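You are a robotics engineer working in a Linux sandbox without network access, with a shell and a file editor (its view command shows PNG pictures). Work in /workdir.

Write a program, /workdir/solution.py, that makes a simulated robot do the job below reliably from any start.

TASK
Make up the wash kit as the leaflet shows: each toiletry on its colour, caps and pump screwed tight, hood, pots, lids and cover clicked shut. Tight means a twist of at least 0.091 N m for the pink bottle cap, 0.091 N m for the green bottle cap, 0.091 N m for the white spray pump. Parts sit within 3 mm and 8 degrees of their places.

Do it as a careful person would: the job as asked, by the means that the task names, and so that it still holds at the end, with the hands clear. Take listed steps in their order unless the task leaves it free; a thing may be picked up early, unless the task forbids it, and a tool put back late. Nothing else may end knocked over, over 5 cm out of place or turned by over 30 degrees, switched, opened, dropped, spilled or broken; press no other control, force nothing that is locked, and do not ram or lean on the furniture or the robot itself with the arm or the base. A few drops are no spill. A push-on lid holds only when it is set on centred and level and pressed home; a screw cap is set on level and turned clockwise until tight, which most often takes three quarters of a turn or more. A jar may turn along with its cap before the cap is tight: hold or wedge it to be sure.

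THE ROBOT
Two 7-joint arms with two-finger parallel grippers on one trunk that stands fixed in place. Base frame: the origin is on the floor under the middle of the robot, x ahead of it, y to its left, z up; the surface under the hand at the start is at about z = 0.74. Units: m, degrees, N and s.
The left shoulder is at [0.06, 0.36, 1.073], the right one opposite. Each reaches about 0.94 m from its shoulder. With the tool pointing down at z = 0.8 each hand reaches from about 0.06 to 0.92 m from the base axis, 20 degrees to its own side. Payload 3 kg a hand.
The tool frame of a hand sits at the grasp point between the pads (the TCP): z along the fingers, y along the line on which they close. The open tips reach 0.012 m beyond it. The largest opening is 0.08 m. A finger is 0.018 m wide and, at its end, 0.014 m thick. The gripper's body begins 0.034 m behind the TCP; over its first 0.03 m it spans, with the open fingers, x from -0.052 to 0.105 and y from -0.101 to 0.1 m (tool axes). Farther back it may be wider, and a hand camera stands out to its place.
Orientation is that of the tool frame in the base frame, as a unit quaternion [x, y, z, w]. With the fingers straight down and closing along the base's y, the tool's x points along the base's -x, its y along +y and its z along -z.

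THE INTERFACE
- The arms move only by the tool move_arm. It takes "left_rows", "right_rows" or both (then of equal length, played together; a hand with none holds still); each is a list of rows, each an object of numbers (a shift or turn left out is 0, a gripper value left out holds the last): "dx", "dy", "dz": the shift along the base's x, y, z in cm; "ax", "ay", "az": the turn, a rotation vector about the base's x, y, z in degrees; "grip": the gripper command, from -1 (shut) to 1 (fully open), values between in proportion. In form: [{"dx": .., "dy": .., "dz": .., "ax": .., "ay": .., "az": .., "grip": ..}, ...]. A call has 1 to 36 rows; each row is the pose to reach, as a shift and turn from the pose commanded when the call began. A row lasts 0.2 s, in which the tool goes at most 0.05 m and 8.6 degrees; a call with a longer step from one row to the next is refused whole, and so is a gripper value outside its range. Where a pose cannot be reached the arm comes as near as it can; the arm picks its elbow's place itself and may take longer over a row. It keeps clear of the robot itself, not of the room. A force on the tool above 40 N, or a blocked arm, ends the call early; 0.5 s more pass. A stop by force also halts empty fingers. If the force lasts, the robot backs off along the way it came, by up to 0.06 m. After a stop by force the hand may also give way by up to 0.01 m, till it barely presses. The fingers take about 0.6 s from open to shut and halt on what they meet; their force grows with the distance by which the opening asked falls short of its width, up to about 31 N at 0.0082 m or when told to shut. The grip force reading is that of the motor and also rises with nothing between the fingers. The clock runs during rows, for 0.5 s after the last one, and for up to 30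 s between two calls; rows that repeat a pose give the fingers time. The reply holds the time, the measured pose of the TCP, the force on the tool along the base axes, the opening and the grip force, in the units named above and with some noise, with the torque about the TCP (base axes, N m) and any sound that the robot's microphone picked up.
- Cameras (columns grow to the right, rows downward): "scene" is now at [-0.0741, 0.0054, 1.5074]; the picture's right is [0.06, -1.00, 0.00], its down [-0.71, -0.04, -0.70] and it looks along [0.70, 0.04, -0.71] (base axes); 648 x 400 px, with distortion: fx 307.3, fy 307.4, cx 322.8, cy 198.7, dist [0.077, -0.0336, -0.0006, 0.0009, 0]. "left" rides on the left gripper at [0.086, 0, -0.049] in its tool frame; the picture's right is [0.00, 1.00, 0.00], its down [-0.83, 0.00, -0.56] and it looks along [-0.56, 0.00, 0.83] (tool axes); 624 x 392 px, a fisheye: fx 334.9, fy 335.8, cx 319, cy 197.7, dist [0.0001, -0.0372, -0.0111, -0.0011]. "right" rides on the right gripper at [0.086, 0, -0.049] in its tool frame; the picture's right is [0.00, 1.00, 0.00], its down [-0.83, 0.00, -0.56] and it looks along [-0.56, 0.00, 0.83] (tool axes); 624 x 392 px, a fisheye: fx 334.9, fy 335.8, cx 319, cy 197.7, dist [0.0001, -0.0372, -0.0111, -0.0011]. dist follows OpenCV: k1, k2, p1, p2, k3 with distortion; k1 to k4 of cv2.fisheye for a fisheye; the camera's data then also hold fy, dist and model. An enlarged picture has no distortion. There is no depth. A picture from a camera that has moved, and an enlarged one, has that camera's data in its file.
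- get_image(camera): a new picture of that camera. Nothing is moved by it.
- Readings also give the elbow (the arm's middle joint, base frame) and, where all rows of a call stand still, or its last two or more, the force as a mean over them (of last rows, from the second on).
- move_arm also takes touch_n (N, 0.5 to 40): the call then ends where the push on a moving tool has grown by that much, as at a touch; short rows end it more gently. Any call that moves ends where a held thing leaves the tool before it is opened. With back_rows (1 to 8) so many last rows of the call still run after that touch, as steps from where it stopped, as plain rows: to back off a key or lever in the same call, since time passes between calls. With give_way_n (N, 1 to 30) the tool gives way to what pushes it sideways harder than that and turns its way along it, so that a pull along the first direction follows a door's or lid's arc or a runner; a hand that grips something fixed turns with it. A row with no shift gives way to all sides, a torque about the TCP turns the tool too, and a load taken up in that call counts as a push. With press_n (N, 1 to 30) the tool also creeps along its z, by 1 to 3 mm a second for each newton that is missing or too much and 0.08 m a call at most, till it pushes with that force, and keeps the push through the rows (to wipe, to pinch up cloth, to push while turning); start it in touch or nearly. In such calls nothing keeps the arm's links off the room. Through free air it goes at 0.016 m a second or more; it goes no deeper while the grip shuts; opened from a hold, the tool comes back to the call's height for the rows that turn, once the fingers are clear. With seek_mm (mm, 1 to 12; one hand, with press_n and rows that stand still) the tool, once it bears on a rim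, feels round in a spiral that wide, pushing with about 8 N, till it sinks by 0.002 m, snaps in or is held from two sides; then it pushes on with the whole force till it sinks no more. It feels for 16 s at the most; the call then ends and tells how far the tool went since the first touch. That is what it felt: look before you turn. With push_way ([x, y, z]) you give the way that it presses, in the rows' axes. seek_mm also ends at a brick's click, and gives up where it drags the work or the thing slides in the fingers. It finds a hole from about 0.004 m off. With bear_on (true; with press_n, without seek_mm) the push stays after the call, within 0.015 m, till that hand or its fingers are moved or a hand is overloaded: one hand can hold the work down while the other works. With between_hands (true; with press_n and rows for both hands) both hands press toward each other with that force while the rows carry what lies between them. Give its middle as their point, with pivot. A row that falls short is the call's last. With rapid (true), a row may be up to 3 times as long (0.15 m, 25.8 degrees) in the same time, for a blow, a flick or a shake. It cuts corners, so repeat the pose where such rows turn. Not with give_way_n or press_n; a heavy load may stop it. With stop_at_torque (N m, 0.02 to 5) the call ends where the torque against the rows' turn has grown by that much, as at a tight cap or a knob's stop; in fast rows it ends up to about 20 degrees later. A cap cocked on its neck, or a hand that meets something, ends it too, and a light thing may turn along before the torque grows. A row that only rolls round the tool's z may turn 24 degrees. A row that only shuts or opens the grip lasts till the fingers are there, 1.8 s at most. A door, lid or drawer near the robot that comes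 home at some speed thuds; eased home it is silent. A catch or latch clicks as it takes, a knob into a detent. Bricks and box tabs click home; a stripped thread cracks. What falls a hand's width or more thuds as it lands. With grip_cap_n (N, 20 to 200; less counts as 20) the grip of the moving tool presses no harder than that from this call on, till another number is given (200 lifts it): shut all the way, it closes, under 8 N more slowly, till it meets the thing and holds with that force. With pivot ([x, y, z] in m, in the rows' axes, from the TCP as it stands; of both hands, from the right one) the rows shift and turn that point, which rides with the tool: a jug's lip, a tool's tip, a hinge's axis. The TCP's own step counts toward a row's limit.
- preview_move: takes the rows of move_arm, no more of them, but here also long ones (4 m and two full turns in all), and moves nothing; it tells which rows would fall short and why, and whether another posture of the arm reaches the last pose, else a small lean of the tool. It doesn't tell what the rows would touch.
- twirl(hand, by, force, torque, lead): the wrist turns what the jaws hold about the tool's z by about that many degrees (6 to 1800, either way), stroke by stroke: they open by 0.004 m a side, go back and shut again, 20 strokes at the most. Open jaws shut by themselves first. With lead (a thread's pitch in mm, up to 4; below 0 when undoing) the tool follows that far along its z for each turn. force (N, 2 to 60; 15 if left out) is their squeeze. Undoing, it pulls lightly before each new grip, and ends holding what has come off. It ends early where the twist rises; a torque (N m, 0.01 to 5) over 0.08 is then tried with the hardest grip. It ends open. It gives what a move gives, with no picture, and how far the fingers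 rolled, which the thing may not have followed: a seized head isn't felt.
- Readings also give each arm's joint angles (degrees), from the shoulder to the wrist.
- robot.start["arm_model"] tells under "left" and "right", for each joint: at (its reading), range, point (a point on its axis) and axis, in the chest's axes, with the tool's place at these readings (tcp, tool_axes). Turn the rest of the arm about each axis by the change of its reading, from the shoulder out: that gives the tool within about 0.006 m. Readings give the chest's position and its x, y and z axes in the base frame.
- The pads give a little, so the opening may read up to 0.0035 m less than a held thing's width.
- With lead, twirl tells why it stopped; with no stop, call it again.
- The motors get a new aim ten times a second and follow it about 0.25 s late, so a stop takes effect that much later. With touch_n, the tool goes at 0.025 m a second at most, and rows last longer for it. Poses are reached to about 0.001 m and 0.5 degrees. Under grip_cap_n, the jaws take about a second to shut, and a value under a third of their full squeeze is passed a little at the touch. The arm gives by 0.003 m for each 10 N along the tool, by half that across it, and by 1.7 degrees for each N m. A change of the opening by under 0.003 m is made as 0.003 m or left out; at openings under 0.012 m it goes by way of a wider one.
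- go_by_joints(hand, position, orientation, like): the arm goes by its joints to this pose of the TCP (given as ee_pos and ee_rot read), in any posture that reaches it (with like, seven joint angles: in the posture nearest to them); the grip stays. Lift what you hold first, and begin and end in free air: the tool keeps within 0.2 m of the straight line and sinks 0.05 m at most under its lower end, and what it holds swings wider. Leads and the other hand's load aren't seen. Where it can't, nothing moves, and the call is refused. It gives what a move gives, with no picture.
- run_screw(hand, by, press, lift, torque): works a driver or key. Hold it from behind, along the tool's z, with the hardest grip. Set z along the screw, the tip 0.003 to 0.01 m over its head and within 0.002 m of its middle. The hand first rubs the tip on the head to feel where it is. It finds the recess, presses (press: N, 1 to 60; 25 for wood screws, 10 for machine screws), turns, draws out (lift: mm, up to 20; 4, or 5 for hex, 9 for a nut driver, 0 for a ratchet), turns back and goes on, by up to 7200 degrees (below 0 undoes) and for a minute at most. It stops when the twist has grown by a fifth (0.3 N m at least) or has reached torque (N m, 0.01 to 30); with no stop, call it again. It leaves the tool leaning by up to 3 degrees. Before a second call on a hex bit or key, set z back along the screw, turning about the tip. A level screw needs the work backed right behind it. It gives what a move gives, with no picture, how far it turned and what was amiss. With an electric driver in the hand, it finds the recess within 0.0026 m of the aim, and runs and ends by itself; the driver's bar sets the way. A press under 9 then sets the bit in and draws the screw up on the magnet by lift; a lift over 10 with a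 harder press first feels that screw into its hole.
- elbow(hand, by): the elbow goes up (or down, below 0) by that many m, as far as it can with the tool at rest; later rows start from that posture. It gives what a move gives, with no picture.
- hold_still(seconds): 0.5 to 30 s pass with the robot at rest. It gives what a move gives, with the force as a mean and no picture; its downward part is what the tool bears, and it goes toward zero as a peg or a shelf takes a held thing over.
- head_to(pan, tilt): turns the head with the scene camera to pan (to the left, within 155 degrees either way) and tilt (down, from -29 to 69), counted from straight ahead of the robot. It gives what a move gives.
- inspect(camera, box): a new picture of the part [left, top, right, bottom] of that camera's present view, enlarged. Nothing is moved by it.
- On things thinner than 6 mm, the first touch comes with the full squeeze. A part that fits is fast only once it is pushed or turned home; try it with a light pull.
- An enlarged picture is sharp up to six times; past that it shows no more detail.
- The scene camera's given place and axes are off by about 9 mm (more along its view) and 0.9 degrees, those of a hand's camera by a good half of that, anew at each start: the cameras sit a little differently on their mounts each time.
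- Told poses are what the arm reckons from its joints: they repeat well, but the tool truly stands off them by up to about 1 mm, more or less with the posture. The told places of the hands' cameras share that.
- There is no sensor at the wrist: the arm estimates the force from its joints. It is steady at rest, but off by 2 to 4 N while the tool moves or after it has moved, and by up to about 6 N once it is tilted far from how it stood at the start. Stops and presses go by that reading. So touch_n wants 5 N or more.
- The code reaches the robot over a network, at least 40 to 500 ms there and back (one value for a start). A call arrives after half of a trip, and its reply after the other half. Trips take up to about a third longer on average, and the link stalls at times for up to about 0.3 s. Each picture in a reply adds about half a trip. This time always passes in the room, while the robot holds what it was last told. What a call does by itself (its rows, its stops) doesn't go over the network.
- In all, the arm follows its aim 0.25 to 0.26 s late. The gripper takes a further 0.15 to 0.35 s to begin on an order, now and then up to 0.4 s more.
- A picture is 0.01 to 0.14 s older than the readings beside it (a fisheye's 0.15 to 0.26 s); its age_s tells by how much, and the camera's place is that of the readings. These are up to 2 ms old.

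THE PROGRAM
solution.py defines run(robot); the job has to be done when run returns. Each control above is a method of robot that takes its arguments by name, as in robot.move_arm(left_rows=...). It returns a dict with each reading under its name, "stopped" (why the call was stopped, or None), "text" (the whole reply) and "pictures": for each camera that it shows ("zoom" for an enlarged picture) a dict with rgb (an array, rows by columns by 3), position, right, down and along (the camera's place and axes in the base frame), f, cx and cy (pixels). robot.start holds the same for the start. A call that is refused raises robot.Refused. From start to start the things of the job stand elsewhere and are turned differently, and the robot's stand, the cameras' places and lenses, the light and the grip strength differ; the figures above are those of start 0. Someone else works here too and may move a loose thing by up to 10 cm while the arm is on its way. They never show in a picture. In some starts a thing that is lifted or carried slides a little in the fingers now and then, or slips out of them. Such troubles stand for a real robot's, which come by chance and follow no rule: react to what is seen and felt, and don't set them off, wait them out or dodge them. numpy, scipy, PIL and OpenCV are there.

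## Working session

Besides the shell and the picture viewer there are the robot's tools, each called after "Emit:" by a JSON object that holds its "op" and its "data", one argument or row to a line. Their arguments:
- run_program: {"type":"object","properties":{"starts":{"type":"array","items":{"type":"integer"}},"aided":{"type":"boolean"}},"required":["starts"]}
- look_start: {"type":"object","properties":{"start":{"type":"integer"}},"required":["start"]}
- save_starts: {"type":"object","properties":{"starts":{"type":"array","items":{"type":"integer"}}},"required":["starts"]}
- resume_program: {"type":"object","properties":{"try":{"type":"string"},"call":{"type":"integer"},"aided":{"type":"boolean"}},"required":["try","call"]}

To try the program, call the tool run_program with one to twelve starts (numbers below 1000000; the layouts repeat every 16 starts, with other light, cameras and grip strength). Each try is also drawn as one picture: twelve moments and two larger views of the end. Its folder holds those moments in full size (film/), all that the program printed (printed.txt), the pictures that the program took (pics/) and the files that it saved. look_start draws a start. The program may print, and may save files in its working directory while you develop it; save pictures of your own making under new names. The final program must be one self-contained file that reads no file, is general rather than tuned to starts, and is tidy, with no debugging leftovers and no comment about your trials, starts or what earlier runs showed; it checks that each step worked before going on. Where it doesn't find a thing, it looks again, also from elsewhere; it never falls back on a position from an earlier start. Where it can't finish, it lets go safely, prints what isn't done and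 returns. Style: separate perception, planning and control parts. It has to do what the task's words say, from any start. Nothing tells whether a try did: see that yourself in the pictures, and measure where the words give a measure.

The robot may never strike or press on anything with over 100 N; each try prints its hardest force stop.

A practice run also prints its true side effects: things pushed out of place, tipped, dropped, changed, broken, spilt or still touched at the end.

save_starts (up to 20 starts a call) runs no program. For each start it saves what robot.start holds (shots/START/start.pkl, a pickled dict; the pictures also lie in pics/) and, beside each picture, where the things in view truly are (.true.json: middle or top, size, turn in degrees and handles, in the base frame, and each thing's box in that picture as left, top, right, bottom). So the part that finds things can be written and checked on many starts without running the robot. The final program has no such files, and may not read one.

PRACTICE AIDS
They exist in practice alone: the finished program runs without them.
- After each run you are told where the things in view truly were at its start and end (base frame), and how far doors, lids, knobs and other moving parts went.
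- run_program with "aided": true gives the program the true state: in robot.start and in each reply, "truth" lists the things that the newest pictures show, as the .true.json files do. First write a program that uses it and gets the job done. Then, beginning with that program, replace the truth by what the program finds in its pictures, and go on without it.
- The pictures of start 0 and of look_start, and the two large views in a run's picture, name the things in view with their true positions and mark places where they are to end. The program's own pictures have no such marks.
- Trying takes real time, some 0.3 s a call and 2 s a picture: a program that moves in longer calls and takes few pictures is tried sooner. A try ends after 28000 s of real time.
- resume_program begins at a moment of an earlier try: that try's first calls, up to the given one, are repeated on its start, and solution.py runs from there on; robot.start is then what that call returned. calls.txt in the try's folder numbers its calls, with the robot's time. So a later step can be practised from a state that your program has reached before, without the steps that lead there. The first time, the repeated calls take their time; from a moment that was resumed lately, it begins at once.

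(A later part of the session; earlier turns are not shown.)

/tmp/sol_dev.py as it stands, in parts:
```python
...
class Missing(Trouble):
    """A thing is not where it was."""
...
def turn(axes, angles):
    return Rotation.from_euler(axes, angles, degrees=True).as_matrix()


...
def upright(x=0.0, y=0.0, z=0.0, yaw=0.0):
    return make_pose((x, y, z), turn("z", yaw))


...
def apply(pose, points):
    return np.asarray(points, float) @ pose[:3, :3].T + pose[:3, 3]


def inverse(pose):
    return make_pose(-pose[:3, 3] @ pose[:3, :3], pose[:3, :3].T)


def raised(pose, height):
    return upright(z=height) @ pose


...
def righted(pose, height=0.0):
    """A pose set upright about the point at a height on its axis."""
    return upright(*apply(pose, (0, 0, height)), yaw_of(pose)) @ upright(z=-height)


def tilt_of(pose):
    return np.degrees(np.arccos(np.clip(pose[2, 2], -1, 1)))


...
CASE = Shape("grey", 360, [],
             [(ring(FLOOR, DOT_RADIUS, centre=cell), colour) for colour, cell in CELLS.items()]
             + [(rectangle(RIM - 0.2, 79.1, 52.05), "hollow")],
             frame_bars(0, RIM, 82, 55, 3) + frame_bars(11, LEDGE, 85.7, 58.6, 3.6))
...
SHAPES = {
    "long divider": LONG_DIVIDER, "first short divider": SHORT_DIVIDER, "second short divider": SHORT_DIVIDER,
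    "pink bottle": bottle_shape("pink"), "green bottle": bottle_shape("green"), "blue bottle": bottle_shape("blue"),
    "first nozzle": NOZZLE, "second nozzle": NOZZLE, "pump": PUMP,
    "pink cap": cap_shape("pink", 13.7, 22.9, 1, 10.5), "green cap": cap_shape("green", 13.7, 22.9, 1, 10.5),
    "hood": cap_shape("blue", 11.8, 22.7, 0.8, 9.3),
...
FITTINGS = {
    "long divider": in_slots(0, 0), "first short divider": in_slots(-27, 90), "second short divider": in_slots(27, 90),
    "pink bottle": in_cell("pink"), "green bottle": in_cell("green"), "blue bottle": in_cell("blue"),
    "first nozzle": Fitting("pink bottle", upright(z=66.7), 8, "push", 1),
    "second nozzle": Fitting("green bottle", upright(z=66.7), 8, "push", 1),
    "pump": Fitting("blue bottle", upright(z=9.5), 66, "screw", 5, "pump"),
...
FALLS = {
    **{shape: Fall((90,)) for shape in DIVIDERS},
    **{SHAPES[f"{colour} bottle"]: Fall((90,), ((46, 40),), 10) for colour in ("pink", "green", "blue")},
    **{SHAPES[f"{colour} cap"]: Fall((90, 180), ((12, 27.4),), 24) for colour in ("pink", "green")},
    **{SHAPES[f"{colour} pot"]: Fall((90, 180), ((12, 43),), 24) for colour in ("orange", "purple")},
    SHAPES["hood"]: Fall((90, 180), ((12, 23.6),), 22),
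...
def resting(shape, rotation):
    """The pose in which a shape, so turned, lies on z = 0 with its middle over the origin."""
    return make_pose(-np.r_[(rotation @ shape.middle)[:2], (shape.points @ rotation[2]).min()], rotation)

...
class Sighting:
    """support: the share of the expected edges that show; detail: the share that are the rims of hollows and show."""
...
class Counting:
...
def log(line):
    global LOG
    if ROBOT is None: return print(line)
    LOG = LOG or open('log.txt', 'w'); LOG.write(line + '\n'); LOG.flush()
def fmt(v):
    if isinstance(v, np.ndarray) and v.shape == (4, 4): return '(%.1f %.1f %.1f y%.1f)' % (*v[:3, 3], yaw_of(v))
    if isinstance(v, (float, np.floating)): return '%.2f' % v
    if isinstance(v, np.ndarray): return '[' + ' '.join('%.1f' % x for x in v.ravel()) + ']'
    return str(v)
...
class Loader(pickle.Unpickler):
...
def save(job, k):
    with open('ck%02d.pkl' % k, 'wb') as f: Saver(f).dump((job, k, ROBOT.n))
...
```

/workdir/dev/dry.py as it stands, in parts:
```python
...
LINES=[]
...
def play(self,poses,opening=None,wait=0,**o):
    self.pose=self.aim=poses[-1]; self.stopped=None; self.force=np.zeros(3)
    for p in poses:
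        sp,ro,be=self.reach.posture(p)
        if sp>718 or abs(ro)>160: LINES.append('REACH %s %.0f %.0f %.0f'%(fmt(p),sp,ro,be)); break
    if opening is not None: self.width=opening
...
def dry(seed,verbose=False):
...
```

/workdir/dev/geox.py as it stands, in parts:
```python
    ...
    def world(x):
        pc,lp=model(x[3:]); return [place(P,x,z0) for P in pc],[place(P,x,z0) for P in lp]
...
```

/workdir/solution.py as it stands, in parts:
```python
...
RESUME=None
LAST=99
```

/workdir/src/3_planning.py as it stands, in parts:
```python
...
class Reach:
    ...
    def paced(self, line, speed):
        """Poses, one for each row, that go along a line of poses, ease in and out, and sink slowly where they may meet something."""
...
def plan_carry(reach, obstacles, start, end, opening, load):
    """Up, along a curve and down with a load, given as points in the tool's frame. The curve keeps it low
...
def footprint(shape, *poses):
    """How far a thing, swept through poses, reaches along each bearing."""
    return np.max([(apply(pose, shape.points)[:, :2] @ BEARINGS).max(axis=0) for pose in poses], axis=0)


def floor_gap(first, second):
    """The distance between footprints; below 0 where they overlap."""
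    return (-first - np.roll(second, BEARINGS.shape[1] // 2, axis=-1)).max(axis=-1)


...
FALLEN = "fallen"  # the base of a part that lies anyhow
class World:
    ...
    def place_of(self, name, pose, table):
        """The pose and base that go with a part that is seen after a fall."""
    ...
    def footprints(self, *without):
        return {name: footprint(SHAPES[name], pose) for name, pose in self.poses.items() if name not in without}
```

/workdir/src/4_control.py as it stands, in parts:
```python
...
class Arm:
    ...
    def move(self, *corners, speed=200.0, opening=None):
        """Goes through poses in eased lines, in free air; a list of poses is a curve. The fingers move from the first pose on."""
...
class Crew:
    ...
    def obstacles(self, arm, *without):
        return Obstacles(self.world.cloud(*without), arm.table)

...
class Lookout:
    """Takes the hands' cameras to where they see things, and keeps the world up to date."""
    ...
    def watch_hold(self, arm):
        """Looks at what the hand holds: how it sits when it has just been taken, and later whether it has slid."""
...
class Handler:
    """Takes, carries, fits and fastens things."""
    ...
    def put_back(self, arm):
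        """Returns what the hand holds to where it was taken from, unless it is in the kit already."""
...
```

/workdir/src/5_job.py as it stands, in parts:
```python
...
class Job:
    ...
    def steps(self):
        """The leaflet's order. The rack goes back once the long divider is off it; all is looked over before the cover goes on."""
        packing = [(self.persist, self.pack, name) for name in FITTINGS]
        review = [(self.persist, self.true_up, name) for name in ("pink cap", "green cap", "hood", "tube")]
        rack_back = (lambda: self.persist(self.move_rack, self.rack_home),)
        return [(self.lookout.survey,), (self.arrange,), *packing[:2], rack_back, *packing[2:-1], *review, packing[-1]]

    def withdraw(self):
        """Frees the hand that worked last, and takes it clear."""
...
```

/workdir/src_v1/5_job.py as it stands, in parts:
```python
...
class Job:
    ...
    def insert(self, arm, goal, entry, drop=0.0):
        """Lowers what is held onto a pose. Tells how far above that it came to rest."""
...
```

```bash
cd /workdir; cat src/5_job.py; cat dev/devrun.py
```

```text
# ======================================================================================
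# The job
# ======================================================================================

class Job:
    def __init__(self, robot):
        self.world = World()
        self.crew = Crew(robot, self.world)
        self.lookout = Lookout(self.crew)
        self.handler = Handler(self.crew, self.lookout)
        self.rack_home, self.fastened, self.done, self.amiss, self.shifting = None, set(), [], {}, set()

    def persist(self, action, *arguments, attempts=5):
        """Does something; after trouble it frees the hand, finds what has gone astray, and tries again."""
        for tries_left in range(attempts)[::-1]:
            try:
                return action(*arguments)
            except Trouble as trouble:
                note("TROUBLE", trouble, arm=self.crew.busy)
                if not tries_left:
                    raise
                self.recover(trouble)

    def recover(self, trouble):
        world, arm, name = self.world, self.crew.busy, getattr(trouble, "name", None)
        if arm.grasp and isinstance(trouble, Missing) and name == arm.grasp.name:
            fallen = raised(arm.pose @ arm.grasp.pose, arm.table - (arm.pose @ arm.grasp.pose)[2, 3])
            self.handler.let_go(arm)
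            if world.is_packed(name):
                return
            world.poses[name] = fallen
        elif arm.grasp:
            self.handler.put_back(arm)
        if isinstance(trouble, Missing):
            self.lookout.search("case" if name in self.done else name)
        elif isinstance(trouble, Blocked):
            if name in set(world.loose()) - self.shifting and ("cover" in trouble.parts or not trouble.parts):
                return self.clear_away(name, [])
            for part in trouble.parts:
                self.clear_away(part, trouble.room)

    def clear_away(self, name, keep_free):
        """Sets a part aside, unless that is what has led here."""
        if name not in self.shifting:
            self.shifting.add(name)
            try:
                self.persist(self.set_aside, name, keep_free, attempts=3)
            finally:
                self.shifting.remove(name)

    def set_aside(self, name, keep_free):
        """Moves a loose part to a free spot in easy reach."""
        world, shape = self.world, SHAPES[name]
        self.stand_up(name)
        self.lookout.look_over(self.crew.arm_for(world.poses[name][1, 3]), world.poses[name], world.poses[name])
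        arm = self.crew.arm_for(world.poses[name][1, 3])
        self.lookout.measure(arm, name)
        spots = free_spots(arm.reach, shape, world.standing(name, arm.table), [*world.footprints(name).values(), *keep_free])
        if not spots:
            raise Trouble(f"there is no free spot for the {name}")
        goal = next((spot for spot in spots if self.handler.transfers(arm, name, spot, table_holds(shape), shape.symmetry)), spots[0])
        way = self.handler.choose(arm, name, goal, table_holds(shape), shape.symmetry)
        note("set aside", name, world.poses[name], goal)
        self.handler.take(arm, name, way)
        goal = goal @ upright(yaw=way.spins[1])
        self.handler.carry(arm, goal, 0)
        self.handler.lower(arm, goal, 0)
        self.handler.let_go(arm)
        world.poses[name], world.bases[name] = goal, None

    def stand_up(self, name):
        """Sets a part that has fallen over on its foot again."""
        for _ in range(6):
            if not self.world.is_lying(name):
                return
            self.handler.turn_over(name)
            if not self.lookout.examine(self.crew.busy, name):
                raise Missing(name)
        raise Trouble(f"the {name} does not stay upright")

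    def arrange(self):
        """Brings the case, and the long divider on its rack, within easy reach."""
        world, left = self.world, self.crew.left
        self.rack_home = world.poses["rack"]
        drawn = rack_goal(left.reach, self.rack_home, Obstacles(world.scenery, left.table))
        prints = world.footprints("case")
        loose = {name: prints[name] for name in world.loose() if name != "cover"}
        fixed = [prints["cover"], prints["stand"], prints["rack"]]
        goal = case_goal([arm.reach for arm in self.crew.arms], world.poses["case"], fixed, loose.values(), footprint(RACK, drawn))
        sweeps = [footprint(CASE, world.poses["case"], goal), footprint(RACK, self.rack_home, drawn)]
        note("arrange: case", world.poses["case"], "->", goal, "rack pull", offset(drawn, self.rack_home))
        for name, print_ in loose.items():
            if min(floor_gap(print_, sweep) for sweep in sweeps) < 8:
                self.clear_away(name, sweeps)
        if goal is not world.poses["case"]:
            self.persist(self.move_case, goal)
        self.persist(self.move_rack, drawn)

    def move_case(self, goal):
        arm = self.crew.use(self.crew.left)
        self.lookout.measure(arm, "case")
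        self.handler.drag(arm, "case", goal, WALL_HOLDS)
        self.world.put("case", goal)

    def move_rack(self, goal):
        """Draws the rack along by the divider that is nearest."""
        world = self.world
        if offset(goal, world.poses["rack"]) > 1:
            arm = self.crew.use(self.crew.left)
            nearest = min(world.riders("rack"), key=lambda name: apply(inverse(goal), world.poses[name][:3, 3])[1])
            self.lookout.measure(arm, nearest)
            end = goal @ inverse(world.poses["rack"]) @ world.poses[nearest]
            self.handler.drag(arm, nearest, end, RACK_HOLDS, world.riders("rack"))
            world.put("rack", goal)

    def pick_arm(self, name):
        """The arm that takes a part to its seat most easily."""
        def effort(arm):
            ways = self.handler.transfers(arm, name, self.world.aim(name), HOLDS[SHAPES[name]], SHAPES[name].symmetry)
            return ways[0][0] + (arm is not self.crew.busy) if ways else 1000 - arm.reach.sign * self.world.poses[name][1, 3]

        return self.crew.use(min(self.crew.arms, key=effort))

    def fetch(self, name, mark):
        """Finds a part and what marks its seat, and takes it. Gives the arm that holds it, and its transfer."""
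        world, shape = self.world, SHAPES[name]
        self.lookout.look_over(self.pick_arm(name), world.poses[name], world.seat(name))
        arm = self.pick_arm(name)
        self.lookout.measure(arm, mark)
        view = self.lookout.measure(arm, name)
        if shape in DIVIDERS and tilt_of(world.poses[name]) > 25:
            return self.handler.hand_over(name)
        if "bottle" in name:
            self.lookout.read_label(arm, name, view)
        way = self.handler.choose(arm, name, world.aim(name), HOLDS[shape], shape.symmetry)
        self.handler.take(arm, name, way)
        return arm, way

    def mount(self, name):
        """Takes a part to its seat and fastens it there."""
        world, handler, fitting = self.world, self.handler, FITTINGS[name]
        mark = fitting.mark or fitting.base
        arm, way = self.fetch(name, mark)
        handler.carry(arm, world.aim(name) @ upright(yaw=way.spins[1]), fitting.entry)
        self.lookout.glance(arm, mark, world.seat(name)[:3, 3] if mark == "case" else None)
        goal = world.aim(name) @ upright(yaw=way.spins[1])
        try:
            tool = handler.lower(arm, goal, fitting.entry, fitting.rest, way.hold.drop)
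        except Trouble as trouble:
            if not way.hold.drop or not isinstance(trouble, Missing) and not fitting.fastening:
                raise
        world.poses[name], world.bases[name] = world.seat(name), fitting.base
        if fitting.fastening == "screw":
            handler.screw(arm, goal)
        elif fitting.fastening and not way.hold.drop:
            handler.push(arm, tool, PUSHES if fitting.fastening == "click" else PUSHES[:1])
        handler.let_go(arm)
        if arm.clicked or fitting.fastening not in ("click", "press"):
            self.fastened.add(name)

    def screw_down(self, name):
        """Screws tight a part that has been let go on its bottle."""
        world, arm, fitting = self.world, self.crew.use(self.crew.right), FITTINGS[name]
        self.lookout.measure(arm, fitting.base)
        sighting = self.lookout.examine(arm, name)
        if not (sighting and world.is_packed(name)):
            raise Missing(name)
        above = np.clip(sighting.pose[2, 3] - world.seat(name)[2, 3], 0, THREAD)
        world.poses[name] = raised(world.seat(name), above)
        self.handler.take(arm, name, self.handler.choose(arm, name, world.seat(name), HOLDS[SHAPES[name]], 0), fitting.base)
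        world.poses[name] = world.seat(name)
        self.handler.screw(arm, world.seat(name), (THREAD - above) * TURN_PER_MM)
        self.handler.let_go(arm)

    def press_down(self, name):
        """Presses home a part that has been let go on its seat."""
        arm, fitting = self.crew.busy, FITTINGS[name]
        clicks = fitting.fastening in ("click", "press")
        self.lookout.measure(arm, fitting.mark or name)
        lying = self.lookout.lie_of(arm, name) if fitting.mark else self.world.seat(name)
        clicked = self.handler.press_home(arm, name, lying, 22 * (name == "purple pot"), PUSHES if clicks else PUSHES[:1])
        self.amiss[name] = clicks and not clicked

    def true_up(self, name):
        """Looks whether a part is on its place, and moves it there with its stack if it is not."""
        world, arm, handle = self.world, self.crew.busy, FITTINGS[name].handle
        foot = world.foot(name)
        for tries_left in range(3)[::-1]:
            view = self.lookout.measure(arm, name, "case")
            if "bottle" in foot and handle:
                self.lookout.read_label(arm, foot, view)
            pose, symmetry = world.poses[foot], SHAPES[foot].symmetry
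            wanted = world.seat(foot) @ (ROOM_FOR_SOAP_LID if name == "purple pot" else np.eye(4))
            askew = wrap(yaw_of(pose) - yaw_of(wanted), symmetry) if symmetry else 0.0
            note("  CHECK", name, (inverse(wanted) @ pose)[:2, 3], askew)
            self.amiss[foot] = name != "purple pot" and (offset(pose, wanted) > 3 or abs(askew) > 8)
            if not (handle and tries_left) or offset(pose, wanted) < (0.8 if name == "purple pot" else 1.3) and abs(askew) < 3.5:
                break
            self.handler.shift(arm, handle, (wanted - pose)[:2, 3], -askew)

    def pack(self, name):
        if SHAPES[name] not in DIVIDERS:
            self.stand_up(name)
        if not self.world.is_packed(name):
            self.mount(name)
        if FITTINGS[name].rest and name not in self.fastened:
            self.screw_down(name) if FITTINGS[name].fastening == "screw" else self.press_down(name)
            self.fastened.add(name)
        self.true_up(name)
        self.done.append(name)

    def steps(self):
        """The leaflet's order. The rack goes back once the long divider is off it; all is looked over before the cover goes on."""
        packing = [(self.persist, self.pack, name) for name in FITTINGS]
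        review = [(self.persist, self.true_up, name) for name in ("pink cap", "green cap", "hood", "tube")]
        rack_back = (lambda: self.persist(self.move_rack, self.rack_home),)
        return [(self.lookout.survey,), (self.arrange,), *packing[:2], rack_back, *packing[2:-1], *review, packing[-1]]

    def withdraw(self):
        """Frees the hand that worked last, and takes it clear."""
        arm = self.crew.busy
        if arm.grasp:
            self.handler.put_back(arm)
        arm.move(raised(arm.aim, 60), speed=100)
        self.crew.park(arm)


def run(robot):
    job = Job(robot)
    for steps in (job.steps(), [(job.withdraw,)]):
        try:
            for step, *arguments in steps:
                step(*arguments)
        except (Trouble, robot.Refused) as trouble:
            print(f"Stopped: {trouble}.")
    left = [name for name in FITTINGS if name not in job.done or job.amiss.get(name)]
    print(f"Not done: {', '.join(left)}." if left else "The wash kit is made up.")

# ---- development only
import pickle, time, traceback, os, io
np.set_printoptions(precision=2, suppress=True, linewidth=220)
TRUE = {"case": "grey wash case", "long divider": "long divider", "first short divider": "short divider", "second short divider": "short divider",
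        "pink bottle": "pink travel bottle", "green bottle": "green travel bottle", "blue bottle": "blue spray bottle", "first nozzle": "white bottle nozzle",
        "second nozzle": "white bottle nozzle", "pump": "white spray pump", "pink cap": "pink bottle cap", "green cap": "green bottle cap", "hood": "blue spray hood",
        "orange pot": "orange cream pot", "soap holder": "yellow soap holder", "tube": "small black tube", "soap": "small soap cake", "purple pot": "purple cream pot"}
class Counting:
    def __init__(self, robot, n): self.r, self.n, self.start, self.Refused, self.truth, self.t, self.all = robot, n, robot.start, robot.Refused, [], 0, {}
    def __getattr__(self, name):
        f = getattr(self.r, name)
        def call(**kw):
            self.n += 1
            r = f(**kw)
            self.t = r.get('time_s', self.t)
            if r.get('truth'):
                self.truth = r['truth']
                for t in self.truth:
                    if t['name'] in ('short divider', 'white bottle nozzle'): continue
                    c = 1000 * np.array(t['centre']); old = self.all.get(t['name'])
                    if old is not None and np.linalg.norm(c - old) > 6: log('      true move %s %s -> %s tilt %s yaw %s' % (t['name'], fmt(old), fmt(c), t.get('tilt'), t.get('yaw')))
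                    self.all[t['name']] = c
            for l in r['text'].split('\n'):
                if l.startswith('heard'): log('      #%d %s' % (self.n, l))
            if r.get('stopped') and 'as much as was asked' not in r['stopped'] and 'torque grew' not in r['stopped']: log('      stopped #%d %s' % (self.n, r['stopped'][:150]))
            if name == 'preview_move' and any('fall short' in k for k in r): log('      preview #%d %s' % (self.n, ' '.join(r['text'].split())[:420]))
            return r
        return call
ROBOT = None; LOG = None
def log(line):
    global LOG
    if ROBOT is None: return print(line)
    LOG = LOG or open('log.txt', 'w'); LOG.write(line + '\n'); LOG.flush()
def fmt(v):
    if isinstance(v, np.ndarray) and v.shape == (4, 4): return '(%.1f %.1f %.1f y%.1f)' % (*v[:3, 3], yaw_of(v))
    if isinstance(v, (float, np.floating)): return '%.2f' % v
    if isinstance(v, np.ndarray): return '[' + ' '.join('%.1f' % x for x in v.ravel()) + ']'
    return str(v)
def note(*a, arm=None, view=None, sighting=None, name=None, pose=None, held=None, first=False):
    if held:
        ts = [t for t in ROBOT.truth if t['name'] == TRUE.get(held)] if ROBOT else []
        if ts:
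            t = min(ts, key=lambda t: np.linalg.norm(1000 * np.array(t['centre']) - arm.pose[:3, 3]))
            c = apply(inverse(arm.pose), 1000 * np.array(t['centre']))
            if first: arm.grasp.true0 = c
            elif hasattr(arm.grasp, 'true0') and (np.linalg.norm(c - arm.grasp.true0) > 2.2 or t.get('tilt', 0) > 2): log('      TRUE SLIDE %s %s tilt %s' % (held, fmt(c - arm.grasp.true0), t.get('tilt')))
        return
    line = '#%d ' % (ROBOT.n if ROBOT else 0) + ' '.join(fmt(v) for v in a)
    if arm:
        if 'took' in line or 'pressed 8' in line: line += ' j%s m%s' % (np.rint(arm.reply[arm.side + '_joint angles'][4:]).astype(int), np.rint(arm.reach.posture(arm.pose)).astype(int))
        line += ' | w%.1f f%s %s' % (arm.width, fmt(arm.force), 'touch' if 'as much as was asked' in str(arm.stopped) else 'twist' if 'torque grew' in str(arm.stopped) else '')
    if pose is not None and ROBOT:
        ts = [t for t in ROBOT.truth if t['name'] == TRUE.get(name)]
        if ts:
            t = min(ts, key=lambda t: np.linalg.norm(1000 * np.array(t['centre'][:2]) - pose[:2, 3]))
            line += ' ERR %s %s' % (fmt(pose[:2, 3] - 1000 * np.array(t['centre'][:2])), '%.0f' % wrap(yaw_of(pose) - t['yaw'], SHAPES[name].symmetry) if SHAPES[name].symmetry else '')
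    log(line)
    if view is not None and ROBOT:
        im = view.picture['rgb'].copy()
        if sighting is not None and sighting.edges is not None:
            e = sighting.edges; m = abs(e.misfit(view, sighting.pose)) < max(.4, 1.6 / view.scale(sighting.pose[:3, 3]))
            for q, ok, s in zip(view.project(apply(sighting.pose, e.points)), m, e.strength):
                cv2.circle(im, tuple(np.rint(q).astype(int)), 2, (0, 255, 255) if ok and s > .5 else (255, 0, 0), -1)
        cv2.putText(im, '#%d' % ROBOT.n, (5, 25), 0, .8, (255, 0, 255), 2)
        cv2.imwrite('fit%04d%s.jpg' % (ROBOT.n, 'c' if name == 'case' else ''), im[..., ::-1])
class Saver(pickle.Pickler):
    def persistent_id(self, o):
        if isinstance(o, Counting): return ('robot',)
        if isinstance(o, type) and globals().get(o.__name__) is o and o.__module__ == Job.__module__: return ('class', o.__name__)
        if isinstance(o, np.ndarray) and o.ndim == 3 and o.dtype == np.uint8: return ('picture', o.shape)
class Loader(pickle.Unpickler):
    def persistent_load(self, p):
        return ROBOT if p[0] == 'robot' else globals()[p[1]] if p[0] == 'class' else np.zeros(p[1], np.uint8)
def save(job, k):
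    with open('ck%02d.pkl' % k, 'wb') as f: Saver(f).dump((job, k, ROBOT.n))
def run(robot):
    global ROBOT
    ROBOT = Counting(robot, 0)
    if RESUME: job, first, ROBOT.n = Loader(open(RESUME, 'rb')).load()
    else: job, first = Job(ROBOT), 0
    job.__dict__.setdefault('amiss', {})
    for k, (step, *arguments) in enumerate(job.steps()):
        if first <= k <= LAST:
            t = time.process_time()
            try: step(*arguments)
            except Exception:
                log(traceback.format_exc()); print('FAILED step', k, arguments[-1:], traceback.format_exc().strip().split('\n')[-1][:150]); break
            save(job, k + 1); log('== step %d done; resume ck%02d at call %d; t %.0f cpu %.0f' % (k, k + 1, ROBOT.n, ROBOT.t, time.process_time() - t))
    if 'EXTRA' in globals(): EXTRA(job)
    elif LAST > 30:
        try: job.withdraw(); print("amiss", [n for n in job.amiss if job.amiss[n]], "left", [n for n in FITTINGS if n not in job.done])
        except Exception: log(traceback.format_exc())
def angles_of(tool):
    return Rotation.from_matrix(tool[:3, :3] @ DOWN).as_euler("ZYX", degrees=True) * (1, -1, 1)
```

```bash
cd /workdir; cat dev/dry2.sh; sed -n 1,200p dev/dry.py; cat dev/drops.py; cat dev/ck.py; cat dev/lg.sh
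```

```text
#!/bin/bash
cd /workdir; export OMP_NUM_THREADS=1 OPENBLAS_NUM_THREADS=1
python3 dev/dry.py $1 $2 2 > /tmp/d0.txt 2>&1 & sleep 3; python3 dev/dry.py $(($1+1)) $2 2 > /tmp/d1.txt 2>&1; wait; cat /tmp/d0.txt /tmp/d1.txt | grep -v "^  \|^$" | cut -c1-220
"""dry run of the planning on random layouts: dry.py FROM TO (below 16: the known ones)"""
import sys; sys.path.insert(0,'/workdir/dev')
from ck import *
import sol_dev as S, time, copy
LAY=pickle.load(open('/workdir/dev/layouts.pkl','rb'))
def layout(seed):
    rng=np.random.default_rng(seed); keys=sorted(LAY)
    def leaflet(sc):
        f=sc[sc[:,2]<745]; f=f[(f[:,1]>-200)|(f[:,0]>990)]
        lines=[abs(f[:,0]-x-s*f[:,1])<6 for x in range(850,1080,2) for s in np.arange(-.4,.4,.02)]
        return f[max(lines,key=np.sum)]
    if seed in LAY:
        poses,bases,sc=copy.deepcopy(LAY[seed]); f=leaflet(sc)
        poses={n:upright(*p[:2,3],740+(BOARDS[bases[n]][n][2,3] if bases.get(n) else 0),yaw_of(p)) for n,p in poses.items()}
    else:
      while True:
        f=leaflet(LAY[rng.choice(keys)][2]); poses={}; bases={}
        prints=[(f[:,:2]@BEARINGS).max(axis=0)]
        for n in ['case','rack','stand','cover']+[n for n in SEARCH_ORDER if n not in ('rack','stand','cover')]:
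            for k in range(200):
                p=LAY[rng.choice(keys)][0][n]
                p=upright(*p[:2,3]+rng.normal(0,12,2),740,yaw_of(LAY[rng.choice(keys)][0][n])+rng.normal(0,4))
                fp=footprint(SHAPES[n],p)
                if p[0,3]>545 and min(floor_gap(fp,o) for o in prints)>19: break
            else: break
            poses[n]=p; prints.append(fp)
            for m,slot in BOARDS.get(n,{}).items(): poses[m]=p@slot; bases[m]=n
        else: break
    return poses,bases,(f[:,None]+np.linspace(0,1,25)[:,None]*LEAFLET_SLOPE).reshape(-1,3)
class Fake:
    start=pickle.load(open('/workdir/shots/0/start.pkl','rb'))
LINES=[]
S.note=lambda *a,**k: LINES.append(' '.join(fmt(v) for v in a))
def play(self,poses,opening=None,wait=0,**o):
    self.pose=self.aim=poses[-1]; self.stopped=None; self.force=np.zeros(3)
    for p in poses:
        sp,ro,be=self.reach.posture(p)
        if sp>718 or abs(ro)>160: LINES.append('REACH %s %.0f %.0f %.0f'%(fmt(p),sp,ro,be)); break
    if opening is not None: self.width=opening
S.Arm.play=play
def grip(self,opening):
    self.width=opening+2.5 if opening<self.width else opening; self.squeeze=10
    if getattr(self,'expect',None) and opening<self.expect: self.width=self.expect
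S.Arm.grip=grip
take0=S.Handler.take
def take(self,arm,name,way,*a): arm.expect=way.hold.width; take0(self,arm,name,way,*a)
S.Handler.take=take
S.Arm.can_reach=lambda self,*c: True
S.Arm.look=lambda self,p: None
S.Arm.settle=lambda *a,**k: None
S.Lookout.sight=lambda self,arm,view,name,*a: Sighting(self.world.poses[name],1.0)
S.Lookout.read_label=S.Lookout.look_over=S.Lookout.watch_hold=lambda *a: None
S.Lookout.lie_of=lambda self,arm,name: self.world.seat(name)
def lower(self,arm,goal,entry,rest=0,drop=0,*a,**k):
    tool=goal@inverse(arm.grasp.pose); arm.play([raised(tool,drop)]); arm.clicked=False; return tool
S.Handler.lower=lower
S.Handler.screw=lambda *a: None
def push(self,arm,tool,forces): arm.clicked=len(forces)>1
S.Handler.push=push
def dry(seed,verbose=False):
    LINES.clear(); job=Job(Fake()); w=job.world; w.poses,w.bases,w.scenery=layout(seed); t=time.time(); res='ok'
    for arm in job.crew.arms: arm.table=740.0
    try:
        for step,*a in job.steps()[1:]: step(*a)
        job.withdraw()
    except Exception as e:
        res='FAIL %s %r'%(a[-1:],e)
        if verbose or not isinstance(e,Trouble): traceback.print_exc()
    ev=[l[:60] for l in LINES if l.startswith(('TROUBLE','REACH'))]; moved=[l.split('(')[0][10:-1] for l in LINES if l.startswith('set aside')]
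    print(seed,res,'%.0fs'%(time.time()-t),'moved',moved,[e.replace('TROUBLE there is no way to take the','B') for e in ev[:6]],flush=True)
    if verbose: print('\n'.join(l for l in LINES if 'plan' in l or l[0]!=' '))
    return job
if __name__=='__main__':
    if len(sys.argv)==2: dry(int(sys.argv[1]),True)
    else:
        for s in range(*map(int,sys.argv[1:])): dry(s)
def EXTRA(job):
    world, crew, look, h = job.world, job.crew, job.lookout, job.handler
    rng = np.random.default_rng(int(abs(world.poses['tube'][0, 3]) * 100))
    records = []
    for name in FITTINGS:
        if name == 'cover': break
        fitting, shape = FITTINGS[name], SHAPES[name]
        try:
            arm = job.pick_arm(name)
            look.measure(arm, name)
            way = h.choose(arm, name, world.aim(name), HOLDS[shape], shape.symmetry)
            h.take(arm, name, way)
            goal = raised(world.aim(name) @ upright(yaw=way.spins[1]), fitting.entry + 20) @ inverse(arm.grasp.pose)
            corners = plan_way(arm.reach, crew.obstacles(arm, name), arm.aim, goal, arm.width, (shape.box, arm.grasp.pose))
            poses = []
            for start, end in zip([arm.aim] + corners, corners):
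                length, angle = arm.reach.sweep(start, end)
                if length + angle > 0.05:
                    count = int(np.ceil(max(length / 200 * 5, angle / 7.5) + 1.05))
                    pace = np.minimum(np.minimum(np.arange(1, count + 1), np.arange(count, 0, -1)), 2.0)
                    poses += arm.reach.between(start, end, np.cumsum(pace) / pace.sum())
            k = int(rng.integers(2, min(len(poses), 34) - 1))
            held = poses[k] @ arm.grasp.pose
            width = arm.grasp.hold.width; arm.grasp = None
            arm.play(poses[:k + 3], width + 8, k)
            log('DROP %s row %d/%d at %s over case %.0f' % (name, k, len(poses), fmt(held), floor_gap(footprint(shape, held), footprint(CASE, world.poses['case']))))
            place = (arm.pose @ inverse(way.grasp))[:3, 3]
            views, truth = [], None
            for heading in (0, 60 * arm.reach.sign * -1):
                views.append(look.overview(arm, *place[:2], heading, 22))
                note('  view', view=views[-1])
                ts = [t for t in ROBOT.truth if t['name'] == TRUE.get(name)]
                if ts: truth = min(ts, key=lambda t: np.linalg.norm(1000 * np.array(t['centre'][:2]) - place[:2]))
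            log('LANDED %s %s' % (name, truth and (fmt(1000 * np.array(truth['centre'])), truth.get('tilt'), truth.get('yaw'), 'off %.0f' % np.linalg.norm(1000 * np.array(truth['centre'][:2]) - held[:2, 3]))))
            records.append(dict(name=name, held=held, side=arm.side, call=ROBOT.n, truth=truth, all=dict(ROBOT.all), poses=dict(world.poses), bases=dict(world.bases)))
            if truth: world.scenery = np.vstack([world.scenery, 1000 * np.array(truth['centre']) + (shape.points - shape.middle) * (1, 1, 0.3)])
        except Exception:
            log('SKIP %s %s' % (name, traceback.format_exc().strip().split('\n')[-1][:150]))
            if crew.busy.grasp: h.let_go(crew.busy)
        world.poses[name], world.bases[name] = world.seat(name), fitting.base
        pickle.dump(records, open('drops.pkl', 'wb'))
import sys, glob, pickle, json
sys.path.insert(0,'/workdir/dev')
src=''.join(open(f).read() for f in sorted(glob.glob('/workdir/src/[0-9]*.py')))+open('/workdir/dev/devrun.py').read()
open('/tmp/sol_dev.py','w').write(src); sys.path.insert(0,'/tmp')
from sol_dev import *
from mont import mont
from PIL import Image
def loadjob(path): return Loader(open(path,'rb')).load()[0]
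def load(f):
    f=f.replace('.png','')
    p=json.load(open(f+'.json')); p={k:(np.array(v) if isinstance(v,list) else v) for k,v in p.items()}; p['rgb']=np.array(Image.open(f+'.png').convert('RGB')); return p
def draw(view,sight,im=None):
    im=view.picture['rgb'].copy() if im is None else im
    if sight is not None and sight.edges is not None:
        e=sight.edges; m=abs(e.misfit(view,sight.pose))<max(.4,1.6/view.scale(sight.pose[:3,3]))
        for q,ok,s in zip(view.project(apply(sight.pose,e.points)),m,e.strength): cv2.circle(im,tuple(np.rint(q).astype(int)),2,(0,255,255) if ok and s>.5 else (255,0,0),-1)
    return im
import re, os
def pic(run, call):
    calls=[int(l.split()[0]) for l in open(run+'/calls.txt') if l.strip().endswith('inspect')]
    fs=sorted(glob.glob(run+'/pics/*_zoom.json'),key=lambda f:int(os.path.basename(f).split('_')[0]))
    return load(fs[calls[len(calls)-len(fs):].index(call)].replace('.json',''))
def saws(run, name):
    out=[]; side='left'
    for l in open(run+'/log.txt'):
        m=re.match(r'#(\d+) +saw (.*?) \((\S+) (\S+) (\S+) y(\S+)\) (\S+)',l)
        if m and name in m[2]: out.append((int(m[1]),m[2],upright(*map(float,m.groups()[2:6])),float(m[7])))
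    return out
#!/bin/bash
# lg.sh RUN FROM TO : log lines between calls
awk -v a=$2 -v b=${3:-99999} '{ if ($1 ~ /^#/) n=substr($1,2)+0; if (n>=a && n<=b) print }' runs/$1/log.txt | grep -v "^  File\|^    [a-z~^ ]*[~^]\+$\|^    [a-z]\|^Traceback\|true move.*tilt [012] " | cut -c1-${W:-170}
```

```bash
cd /workdir; cat > dev/drops2.py <<'EOF'

# ---- harness: lets parts go during the carry, as a slip would
DROP = dict(rng=None, done=set(), names=None)
_carry = Handler.carry
def carry(self, arm, goal, entry):
    name = arm.grasp.name
    if DROP['rng'] is None: DROP['rng'] = np.random.default_rng(int(abs(self.world.poses['tube'][0, 3]) * 100) + SEED)
    rng = DROP['rng']
    if name in DROP['done'] or name != DROP.get('now') or name not in DROPPING: return _carry(self, arm, goal, entry)
    DROP['done'].add(name)
    self.lookout.watch_hold(arm)
    load = apply(arm.grasp.pose, SHAPES[name].points)
    corners = plan_carry(arm.reach, self.crew.obstacles(arm, name), arm.aim, raised(goal, entry + 20) @ inverse(arm.grasp.pose), arm.width, load)
    poses, start = [], arm.aim
    for corner in corners:
        line = [start] + (corner if isinstance(corner, list) else [corner])
        poses, start = poses + arm.reach.paced(line, 120) + line[-1:], line[-1]
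    k = int(rng.integers(2, max(3, int(len(poses) * FAR))))
    while k > 30:
        arm.play(poses[:25]); poses, k = poses[25:], k - 25
    grasp, held = arm.grasp, poses[k] @ arm.grasp.pose
    arm.grasp = None
    arm.play(poses[:k + 3], grasp.hold.width + 8, k)
    arm.grasp = grasp
    log('DROP %s row %d/%d at %s gap to case %.0f' % (name, k, len(poses), fmt(held), floor_gap(footprint(SHAPES[name], held), footprint(CASE, self.world.poses['case']))))
    raise Missing(name)
Handler.carry = carry
def run(robot):
    global ROBOT
    ROBOT = Counting(robot, 0)
    if RESUME: job, first, ROBOT.n = Loader(open(RESUME, 'rb')).load()
    else: job, first = Job(ROBOT), 0
    DROP['done'] = job.__dict__.setdefault('dropped', set()); lost = job.__dict__.setdefault('lost', set()); out = []
    for k, (step, *arguments) in enumerate(job.steps()):
        if first <= k <= LAST:
            t, n = time.process_time(), ROBOT.n
            name = DROP['now'] = arguments[-1] if arguments else None
            if name in FITTINGS and (name in lost or {FITTINGS[name].base, FITTINGS[name].mark} & lost):
                lost.add(name); continue
            try:
                step(*arguments)
                if name in DROP['done'] and arguments[0] == job.pack: out.append('%s:%d' % (name, ROBOT.n - n)); log('RESCUED %s' % name)
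            except Exception:
                log(traceback.format_exc()); log('LOST %s' % name); out.append('%s: LOST %s' % (name, traceback.format_exc().strip().split('\n')[-1][-70:]))
                if name not in FITTINGS: break
                lost.add(name)
                try:
                    if job.crew.busy.grasp: job.handler.put_back(job.crew.busy)
                    job.crew.busy.move(raised(job.crew.busy.aim, 60), speed=100)
                except Exception: log(traceback.format_exc()); break
            save(job, k + 1); log('== step %d done; resume ck%02d at call %d; t %.0f cpu %.0f' % (k, k + 1, ROBOT.n, ROBOT.t, time.process_time() - t))
    print('; '.join(out))
    try: job.withdraw()
    except Exception: log(traceback.format_exc())
EOF
cat > dev/dryfall.py <<'EOF'
"""dry run in which parts fall: dryfall.py SEED"""
import sys; sys.path.insert(0,'/workdir/dev')
from dry import *
import dry as D
rng=np.random.default_rng(int(sys.argv[1]))
done=set(); names=sys.argv[2:] 
carry0=S.Handler.carry
def carry(self,arm,goal,entry):
    name=arm.grasp.name
    if name in done or name=='cover' or names and name not in names: return carry0(self,arm,goal,entry)
    done.add(name); raise Missing(name)
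S.Handler.carry=carry
def search(self,name):
    w=self.world; shape=SHAPES[name]
    for k in range(500):
        a,b=w.poses[name][:2,3],w.poses['case'][:2,3]
        p=upright(*(a+rng.random()*(b-a)+rng.normal(0,30+k/5,2)),740,rng.uniform(0,360))@resting(shape,turn('x',rng.choice(FALLS[shape].tilts)))
        if min(floor_gap(footprint(shape,p),o) for o in w.footprints(name).values())>12: break
    w.poses[name],w.bases[name]=p,FALLEN; LINES.append('FELL %s %s %.0f'%(name,fmt(p),tilt_of(p)))
S.Lookout.search=search
def examine(self,arm,name):
    w=self.world; w.poses[name],w.bases[name]=w.place_of(name,w.poses[name] if tilt_of(w.poses[name])>35 else righted(w.poses[name]),740.0); return Sighting(w.poses[name],1.0)
S.Lookout.examine=examine
co=S.Handler.close_on
def close_on(self,arm,name,way,src): arm.expect=way.hold.width; co(self,arm,name,way,src)
S.Handler.close_on=close_on
job=dry(int(sys.argv[1]))
print('\n'.join(l[:170] for l in LINES if l[0]!=' ' or any(k in l for k in ('righting','laying','passing'))))
EOF
export OMP_NUM_THREADS=1 OPENBLAS_NUM_THREADS=1
(timeout 500 python3 dev/dry.py 0 3 > /tmp/d0.txt 2>&1 &) ; sleep 4; timeout 550 python3 dev/dryfall.py 1 "first short divider" "pink bottle" pump "first nozzle" tube 2>&1 | tail -40; cat /tmp/d0.txt
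```

```text
1 FAIL ['pump'] Blocked('there is no way to take the pump') 112s moved ['blue bottle', 'green bottle'] ['TROUBLE the first short divider is not where it was', 'TROUBLE the pink bottle is not where it was', 'B pink bottle', 'TROUBLE the first nozzle is not where it was', 'TROUBLE the pump is not where it was', 'B pump']
arrange: case (696.7 -18.0 740.0 y-86.3) -> (670.0 0.0 740.0 y-90.0) rack pull 55.00
set aside blue bottle (726.2 236.6 740.0 y-90.0) (720.0 150.0 740.0 y-90.0)
TROUBLE the first short divider is not where it was
FELL first short divider (544.3 56.2 741.6 y160.5) 90
  passing left pinch [160.5 -0.0 0.0] [0.0 -0.0 -45.0] [41.5 11.4 9.6] taker [-10.7 10.5 46.0] [-29.7 0.0 22.9] (0, 0)
TROUBLE the pink bottle is not where it was
FELL pink bottle (749.6 74.3 760.0 y66.7) 90
  laying pink bottle left take [156.7 -6.0 0.0] put [-90.0 -6.0 0.0] tilts 90.00 90.00 [0.0 3.0 45.7] (740.0 182.7 760.0 y180.0) 0.00
  laying pink bottle left take [156.7 -6.0 0.0] put [-90.0 -6.0 0.0] tilts 90.00 90.00 [0.0 3.0 45.7] (740.0 182.7 760.0 y180.0) 0.00
  laying pink bottle left take [156.7 -6.0 0.0] put [-90.0 -6.0 0.0] tilts 90.00 90.00 [0.0 3.0 45.7] (740.0 182.7 760.0 y180.0) 0.00
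  laying pink bottle left take [156.7 -6.0 0.0] put [-90.0 -6.0 0.0] tilts 90.00 90.00 [0.0 3.0 45.7] (740.0 182.7 760.0 y180.0) 0.00
  laying pink bottle left take [156.7 -6.0 0.0] put [-90.0 -6.0 0.0] tilts 90.00 90.00 [0.0 3.0 45.7] (740.0 182.7 760.0 y180.0) 0.00
  laying pink bottle left take [156.7 -6.0 0.0] put [-90.0 -6.0 0.0] tilts 90.00 90.00 [0.0 3.0 45.7] (740.0 182.7 760.0 y180.0) 0.00
  laying pink bottle left take [156.7 -6.0 0.0] put [-90.0 -6.0 0.0] tilts 90.00 90.00 [0.0 8.0 45.2] (740.0 182.7 760.0 y180.0) 0.00
TROUBLE there is no way to take the pink bottle
set aside green bottle (830.4 148.2 740.0 y-90.0) (740.0 230.0 740.0 y-90.0)
  laying pink bottle left take [156.7 -6.0 0.0] put [-90.0 -6.0 0.0] tilts 90.00 90.00 [0.0 3.0 45.7] (550.0 32.6 760.0 y180.0) 0.00
  righting pink bottle left take [-90.0 18.0 0.0] put [-105.0 -72.0 0.0] tilts 90.00 0.00 [0.0 2.9 46.9] (550.0 30.0 740.0 y165.0) 0
TROUBLE the first nozzle is not where it was
FELL first nozzle (658.1 -148.1 754.1 y-93.0) 139
  righting first nozzle right take [177.0 -37.0 0.0] put [132.0 22.0 -0.0] tilts 139.00 80.00 [0.0 6.8 2.3] (658.0 -148.9 748.4 y-138.0) 1.55
  laying first nozzle right take [-48.0 -10.0 0.0] put [90.0 -26.0 0.0] tilts 80.00 64.00 [0.0 8.0 8.9] (650.0 -129.1 746.1 y0.0) 0.00
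  righting first nozzle right take [-90.0 -34.0 -0.0] put [90.0 22.0 0.0] tilts 64.00 8.00 [0.0 4.0 15.8] (650.0 -131.7 740.9 y-180.0) 0
TROUBLE the pump is not where it was
FELL pump (591.0 -137.7 778.3 y115.0) 112
TROUBLE there is no way to take the pump
TROUBLE there is no way to take the pump
TROUBLE there is no way to take the pump
TROUBLE there is no way to take the pump
0 ok 51s moved [] []
1 ok 49s moved ['blue bottle'] []
```

```bash
cd /workdir; grep -l "left the tool" runs/*/log.txt | while read f; do echo "== $f"; grep -B4 -A3 "left the tool" $f | cut -c1-200 | head -30; done 2>/dev/null | head -150
```

```text
== runs/035_start4/log.txt
#776   in hand soap lid 1.00 [0.7 -0.1 0.3] [0.1 0.2 -0.3]
#779   carried soap lid 0.96 [0.2 -0.0 -0.2] [0.0 0.7 0.0]
#780   saw soap holder (639.8 1.9 743.8 y-93.0) 0.00 moved [0.0 0.0 0.0] 0.00 ERR [0.8 -1.1] -0
#781   over [0.3 -0.1 0.2] [-0.2 -0.2 0.1]
      stopped #782 stopped in row 5 (right hand): the held thing left the tool; the commanded pose is now the measured one
#782 TROUBLE the soap lid is not where it was | w43.0 f[1.2 -0.6 -1.2] 
#786   search soap lid
#786   identified soap lid None None
== runs/036_start5/log.txt
#757   urged [-0.3 -0.0 11.7] | w43.1 f[2.0 -1.2 -0.2] touch
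#759   over [-0.3 -0.0 0.1] [0.2 -0.1 -0.2]
#760   lowered [-0.3 0.6 11.6] [0.3 -0.4 -0.2] | w42.8 f[3.0 -0.1 2.0] touch
#761   urged [0.0 -0.2 11.2] | w42.5 f[2.2 -1.5 1.5] touch
      stopped #765 stopped in row 1 (right hand): the held thing left the tool; the commanded pose is now the measured one
#765 TROUBLE the soap lid is not where it was | w42.5 f[2.1 -2.5 0.1] 
#769   search soap lid
#769   identified soap lid None 0
== runs/037_start5/log.txt
#764   saw case (674.3 3.5 738.4 y-90.7) 1.00 moved [0.9 -0.1 0.4] 0.11 ERR [0.3 0.5] 0
#766   saw soap lid (551.1 -219.6 738.5 y34.3) 1.00 moved [1.1 0.4 0.5] 0.50
#767   plan soap lid right 18.91 take [124.3 15.0 0.0] put [-5.9 15.0 0.0] at [-24.7 0.0 22.2] drop 5
#769   saw soap lid (551.7 -220.4 738.4 y34.3) 1.00 moved [0.6 -0.8 0.3] 0.09
      stopped #772 stopped in row 1 (right hand): the held thing left the tool; the commanded pose is now the measured one
#772   took soap lid error [-0.4 -0.4 0.2] 34.00 | w42.5 f[1.4 0.1 1.9] 
#773   in hand soap lid 1.00 [-0.7 0.4 0.2] [0.0 0.1 -0.1]
#775   carried soap lid 0.99 1.00 [0.0 -0.2 -0.0] [0.0 -0.2 -0.1]
== runs/039_start23/log.txt
#278   saw pump (697.2 -288.6 751.5 y-105.4) 0.95 moved [0.4 -0.1 0.1] -0.00 ERR [1.2 1.4] 
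#281   took pump error [0.0 -0.1 0.4] 30.60 j[-20  40  20] m[555  52  38] | w26.4 f[0.0 0.5 -0.5] 
#282   in hand pump 0.82 [-0.0 -0.1 -0.3] [-0.0 -0.0 0.0]
      true move white spray pump [696.0 -290.0 795.0] -> [817.0 -79.0 759.0] tilt 102 yaw -57.0
      stopped #283 stopped in row 8 (right hand): the held thing left the tool; the commanded pose is now the measured one
#283 TROUBLE the pump is not where it was | w17.5 f[0.3 -0.4 -1.7] 
      true move white spray pump [817.0 -79.0 759.0] -> [819.0 -88.0 762.0] tilt 112 yaw 34.0
#286   search pump
== runs/040_start30/log.txt
#69   in hand orange pot 0.91 [0.2 -0.9 0.5] [-0.0 -0.1 -0.0]
      true move orange cream pot [650.0 72.0 753.0] -> [562.0 71.0 774.0] tilt 0 yaw -106.0
#71   carried orange pot 0.91 0.89 [-0.1 -0.0 0.1] [-0.0 0.0 -0.0]
      true move orange cream pot [562.0 71.0 774.0] -> [562.0 71.0 757.0] tilt 0 yaw -106.0
      stopped #77 stopped in row 3 (left hand): the held thing left the tool; the commanded pose is now the measured one
#77 TROUBLE the orange pot is not where it was | w39.3 f[-1.5 -0.2 2.9] 
#80   search orange pot
#80   identified orange pot (561.8 70.9 739.5 y-90.0) 0.87 ERR [-1.2 -0.1] 
--
#885   plan soap lid right 14.21 take [-81.0 -15.0 0.0] put [-175.4 -15.0 0.0] at [18.7 0.0 22.2] drop 5
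#887   saw soap lid (826.7 -172.8 739.7 y-80.9) 1.00 moved [0.9 0.4 0.4] 0.05
#890   took soap lid error [-0.4 0.1 0.2] 21.30 j[20 61 81] m[707 127  60] | w45.9 f[-0.7 -0.7 0.6] 
#891   in hand soap lid 1.00 [0.4 -0.0 -0.3] [0.0 0.3 -0.0]
      stopped #892 stopped in row 5 (right hand): the held thing left the tool; the commanded pose is now the measured one
#892 TROUBLE the soap lid is not where it was | w42.0 f[0.7 0.8 -0.8] 
Traceback (most recent call last):
  File "solution.py", line 1996, in run
== runs/040_start40/log.txt
#612   saw tube (568.3 415.8 739.2 y-97.2) 0.91 moved [0.2 0.4 -0.0] 0.05 ERR [-0.7 -0.2] -0
#615   took tube error [0.1 -0.1 0.0] 29.20 j[  -2   27 -102] m[425  58  27] | w0.0 f[0.5 -0.4 0.7] 
#616   in hand tube 0.85 [1.0 0.0 -0.0] [-0.0 0.2 0.0]
      true move small black tube [567.0 416.0 785.0] -> [538.0 140.0 750.0] tilt 98 yaw -117.0
      stopped #617 stopped in row 14 (left hand): the held thing left the tool; the commanded pose is now the measured one
#617 TROUBLE the tube is not where it was | w0.0 f[0.5 0.3 0.2] 
#620   search tube
#620   identified tube None 0
== runs/040_start45/log.txt
#604   plan purple pot left 0.96 take [0.0 -0.0 0.0] put [-44.7 -0.0 0.0] at [0.0 0.0 22.0] drop 0.00
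#606   saw purple pot (809.7 422.7 739.6 y-90.0) 0.95 moved [0.2 0.0 0.4] -0.00
#609   took purple pot error [-0.2 -0.2 -0.2] 13.50 j[ 2 50 -6] m[673 -40  50] | w41.2 f[-1.3 0.2 -2.1] 
#610   in hand purple pot 0.86 [-0.4 -0.2 0.2] [-0.0 -0.0 0.0]
      stopped #611 stopped in row 4 (left hand): the held thing left the tool; the commanded pose is now the measured one
#611 TROUBLE the purple pot is not where it was | w39.1 f[-1.6 -0.4 -0.6] 
#614   search purple pot
#614   identified purple pot (812.3 424.8 739.1 y-90.0) 0.87
== runs/043_start50/log.txt
#110   plan first short divider left 1.56 take [-94.5 -0.0 0.0] put [-0.1 -0.0 0.0] at [-15.0 0.0 21.0] drop 0.00
#112   saw first short divider (802.6 290.1 747.3 y-94.6) 1.00 moved [-0.5 -0.3 0.1] -0.16 ERR [-0.4 0.1] -1
#115   took first short divider error [-0.6 0.2 0.3] 30.70 j[-20  51 -81] m[664  46  49] | w3.1 f[-1.8 -0.6 0.5] 
#116   in hand first short divider 0.76 [-1.2 0.3 -0.1] [0.0 0.1 0.2]
      stopped #117 stopped in row 24 (left hand): the held thing left the tool; the commanded pose is now the measured one
#117 TROUBLE the first short divider is not where it was | w0.0 f[-0.6 0.0 0.5] 
#120   search first short divider
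#122   search first short divider
== runs/043_start53/log.txt
#315   plan second nozzle right 0.78 take [-39.9 -0.0 0.0] put [30.0 -0.0 0.0] at [0.0 0.0 20.0] drop 0.00
#317   saw second nozzle (689.8 -264.3 748.1 y-84.9) 1.00 moved [0.3 0.6 0.3] -0.00 ERR [0.8 0.7] 
#320   took second nozzle error [-0.1 0.1 -0.8] 19.80 j[-28  36  66] m[557  93  33] | w18.6 f[-0.5 -0.6 -0.7] 
#321   in hand second nozzle 0.94 [-0.6 0.1 -0.1] [0.0 -0.4 -0.0]
      stopped #322 stopped in row 11 (right hand): the held thing left the tool; the commanded pose is now the measured one
#322 TROUBLE the second nozzle is not where it was | w14.8 f[-1.7 0.1 -0.5] 
#325   search second nozzle
#327   search second nozzle
--
#371   saw pump (696.3 -342.2 752.0 y-84.9) 0.81 moved [-0.3 0.1 0.2] -0.00 ERR [0.3 0.8] 
#374   took pump error [-0.2 0.1 0.1] 29.70 j[-38  44 -10] m[550  12  37] | w26.2 f[-0.9 -1.3 0.1] 
#375   in hand pump 0.90 [0.4 -0.1 -0.2] [-0.0 -0.1 0.0]
      true move white spray pump [696.0 -342.0 795.0] -> [802.0 -88.0 761.0] tilt 111 yaw -93.0
      stopped #376 stopped in row 21 (right hand): the held thing left the tool; the commanded pose is now the measured one
#376 TROUBLE the pump is not where it was | w17.7 f[-0.2 -1.7 -1.3] 
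      true move white spray pump [802.0 -88.0 761.0] -> [833.0 -28.0 762.0] tilt 112 yaw 129.0
#379   search pump
```

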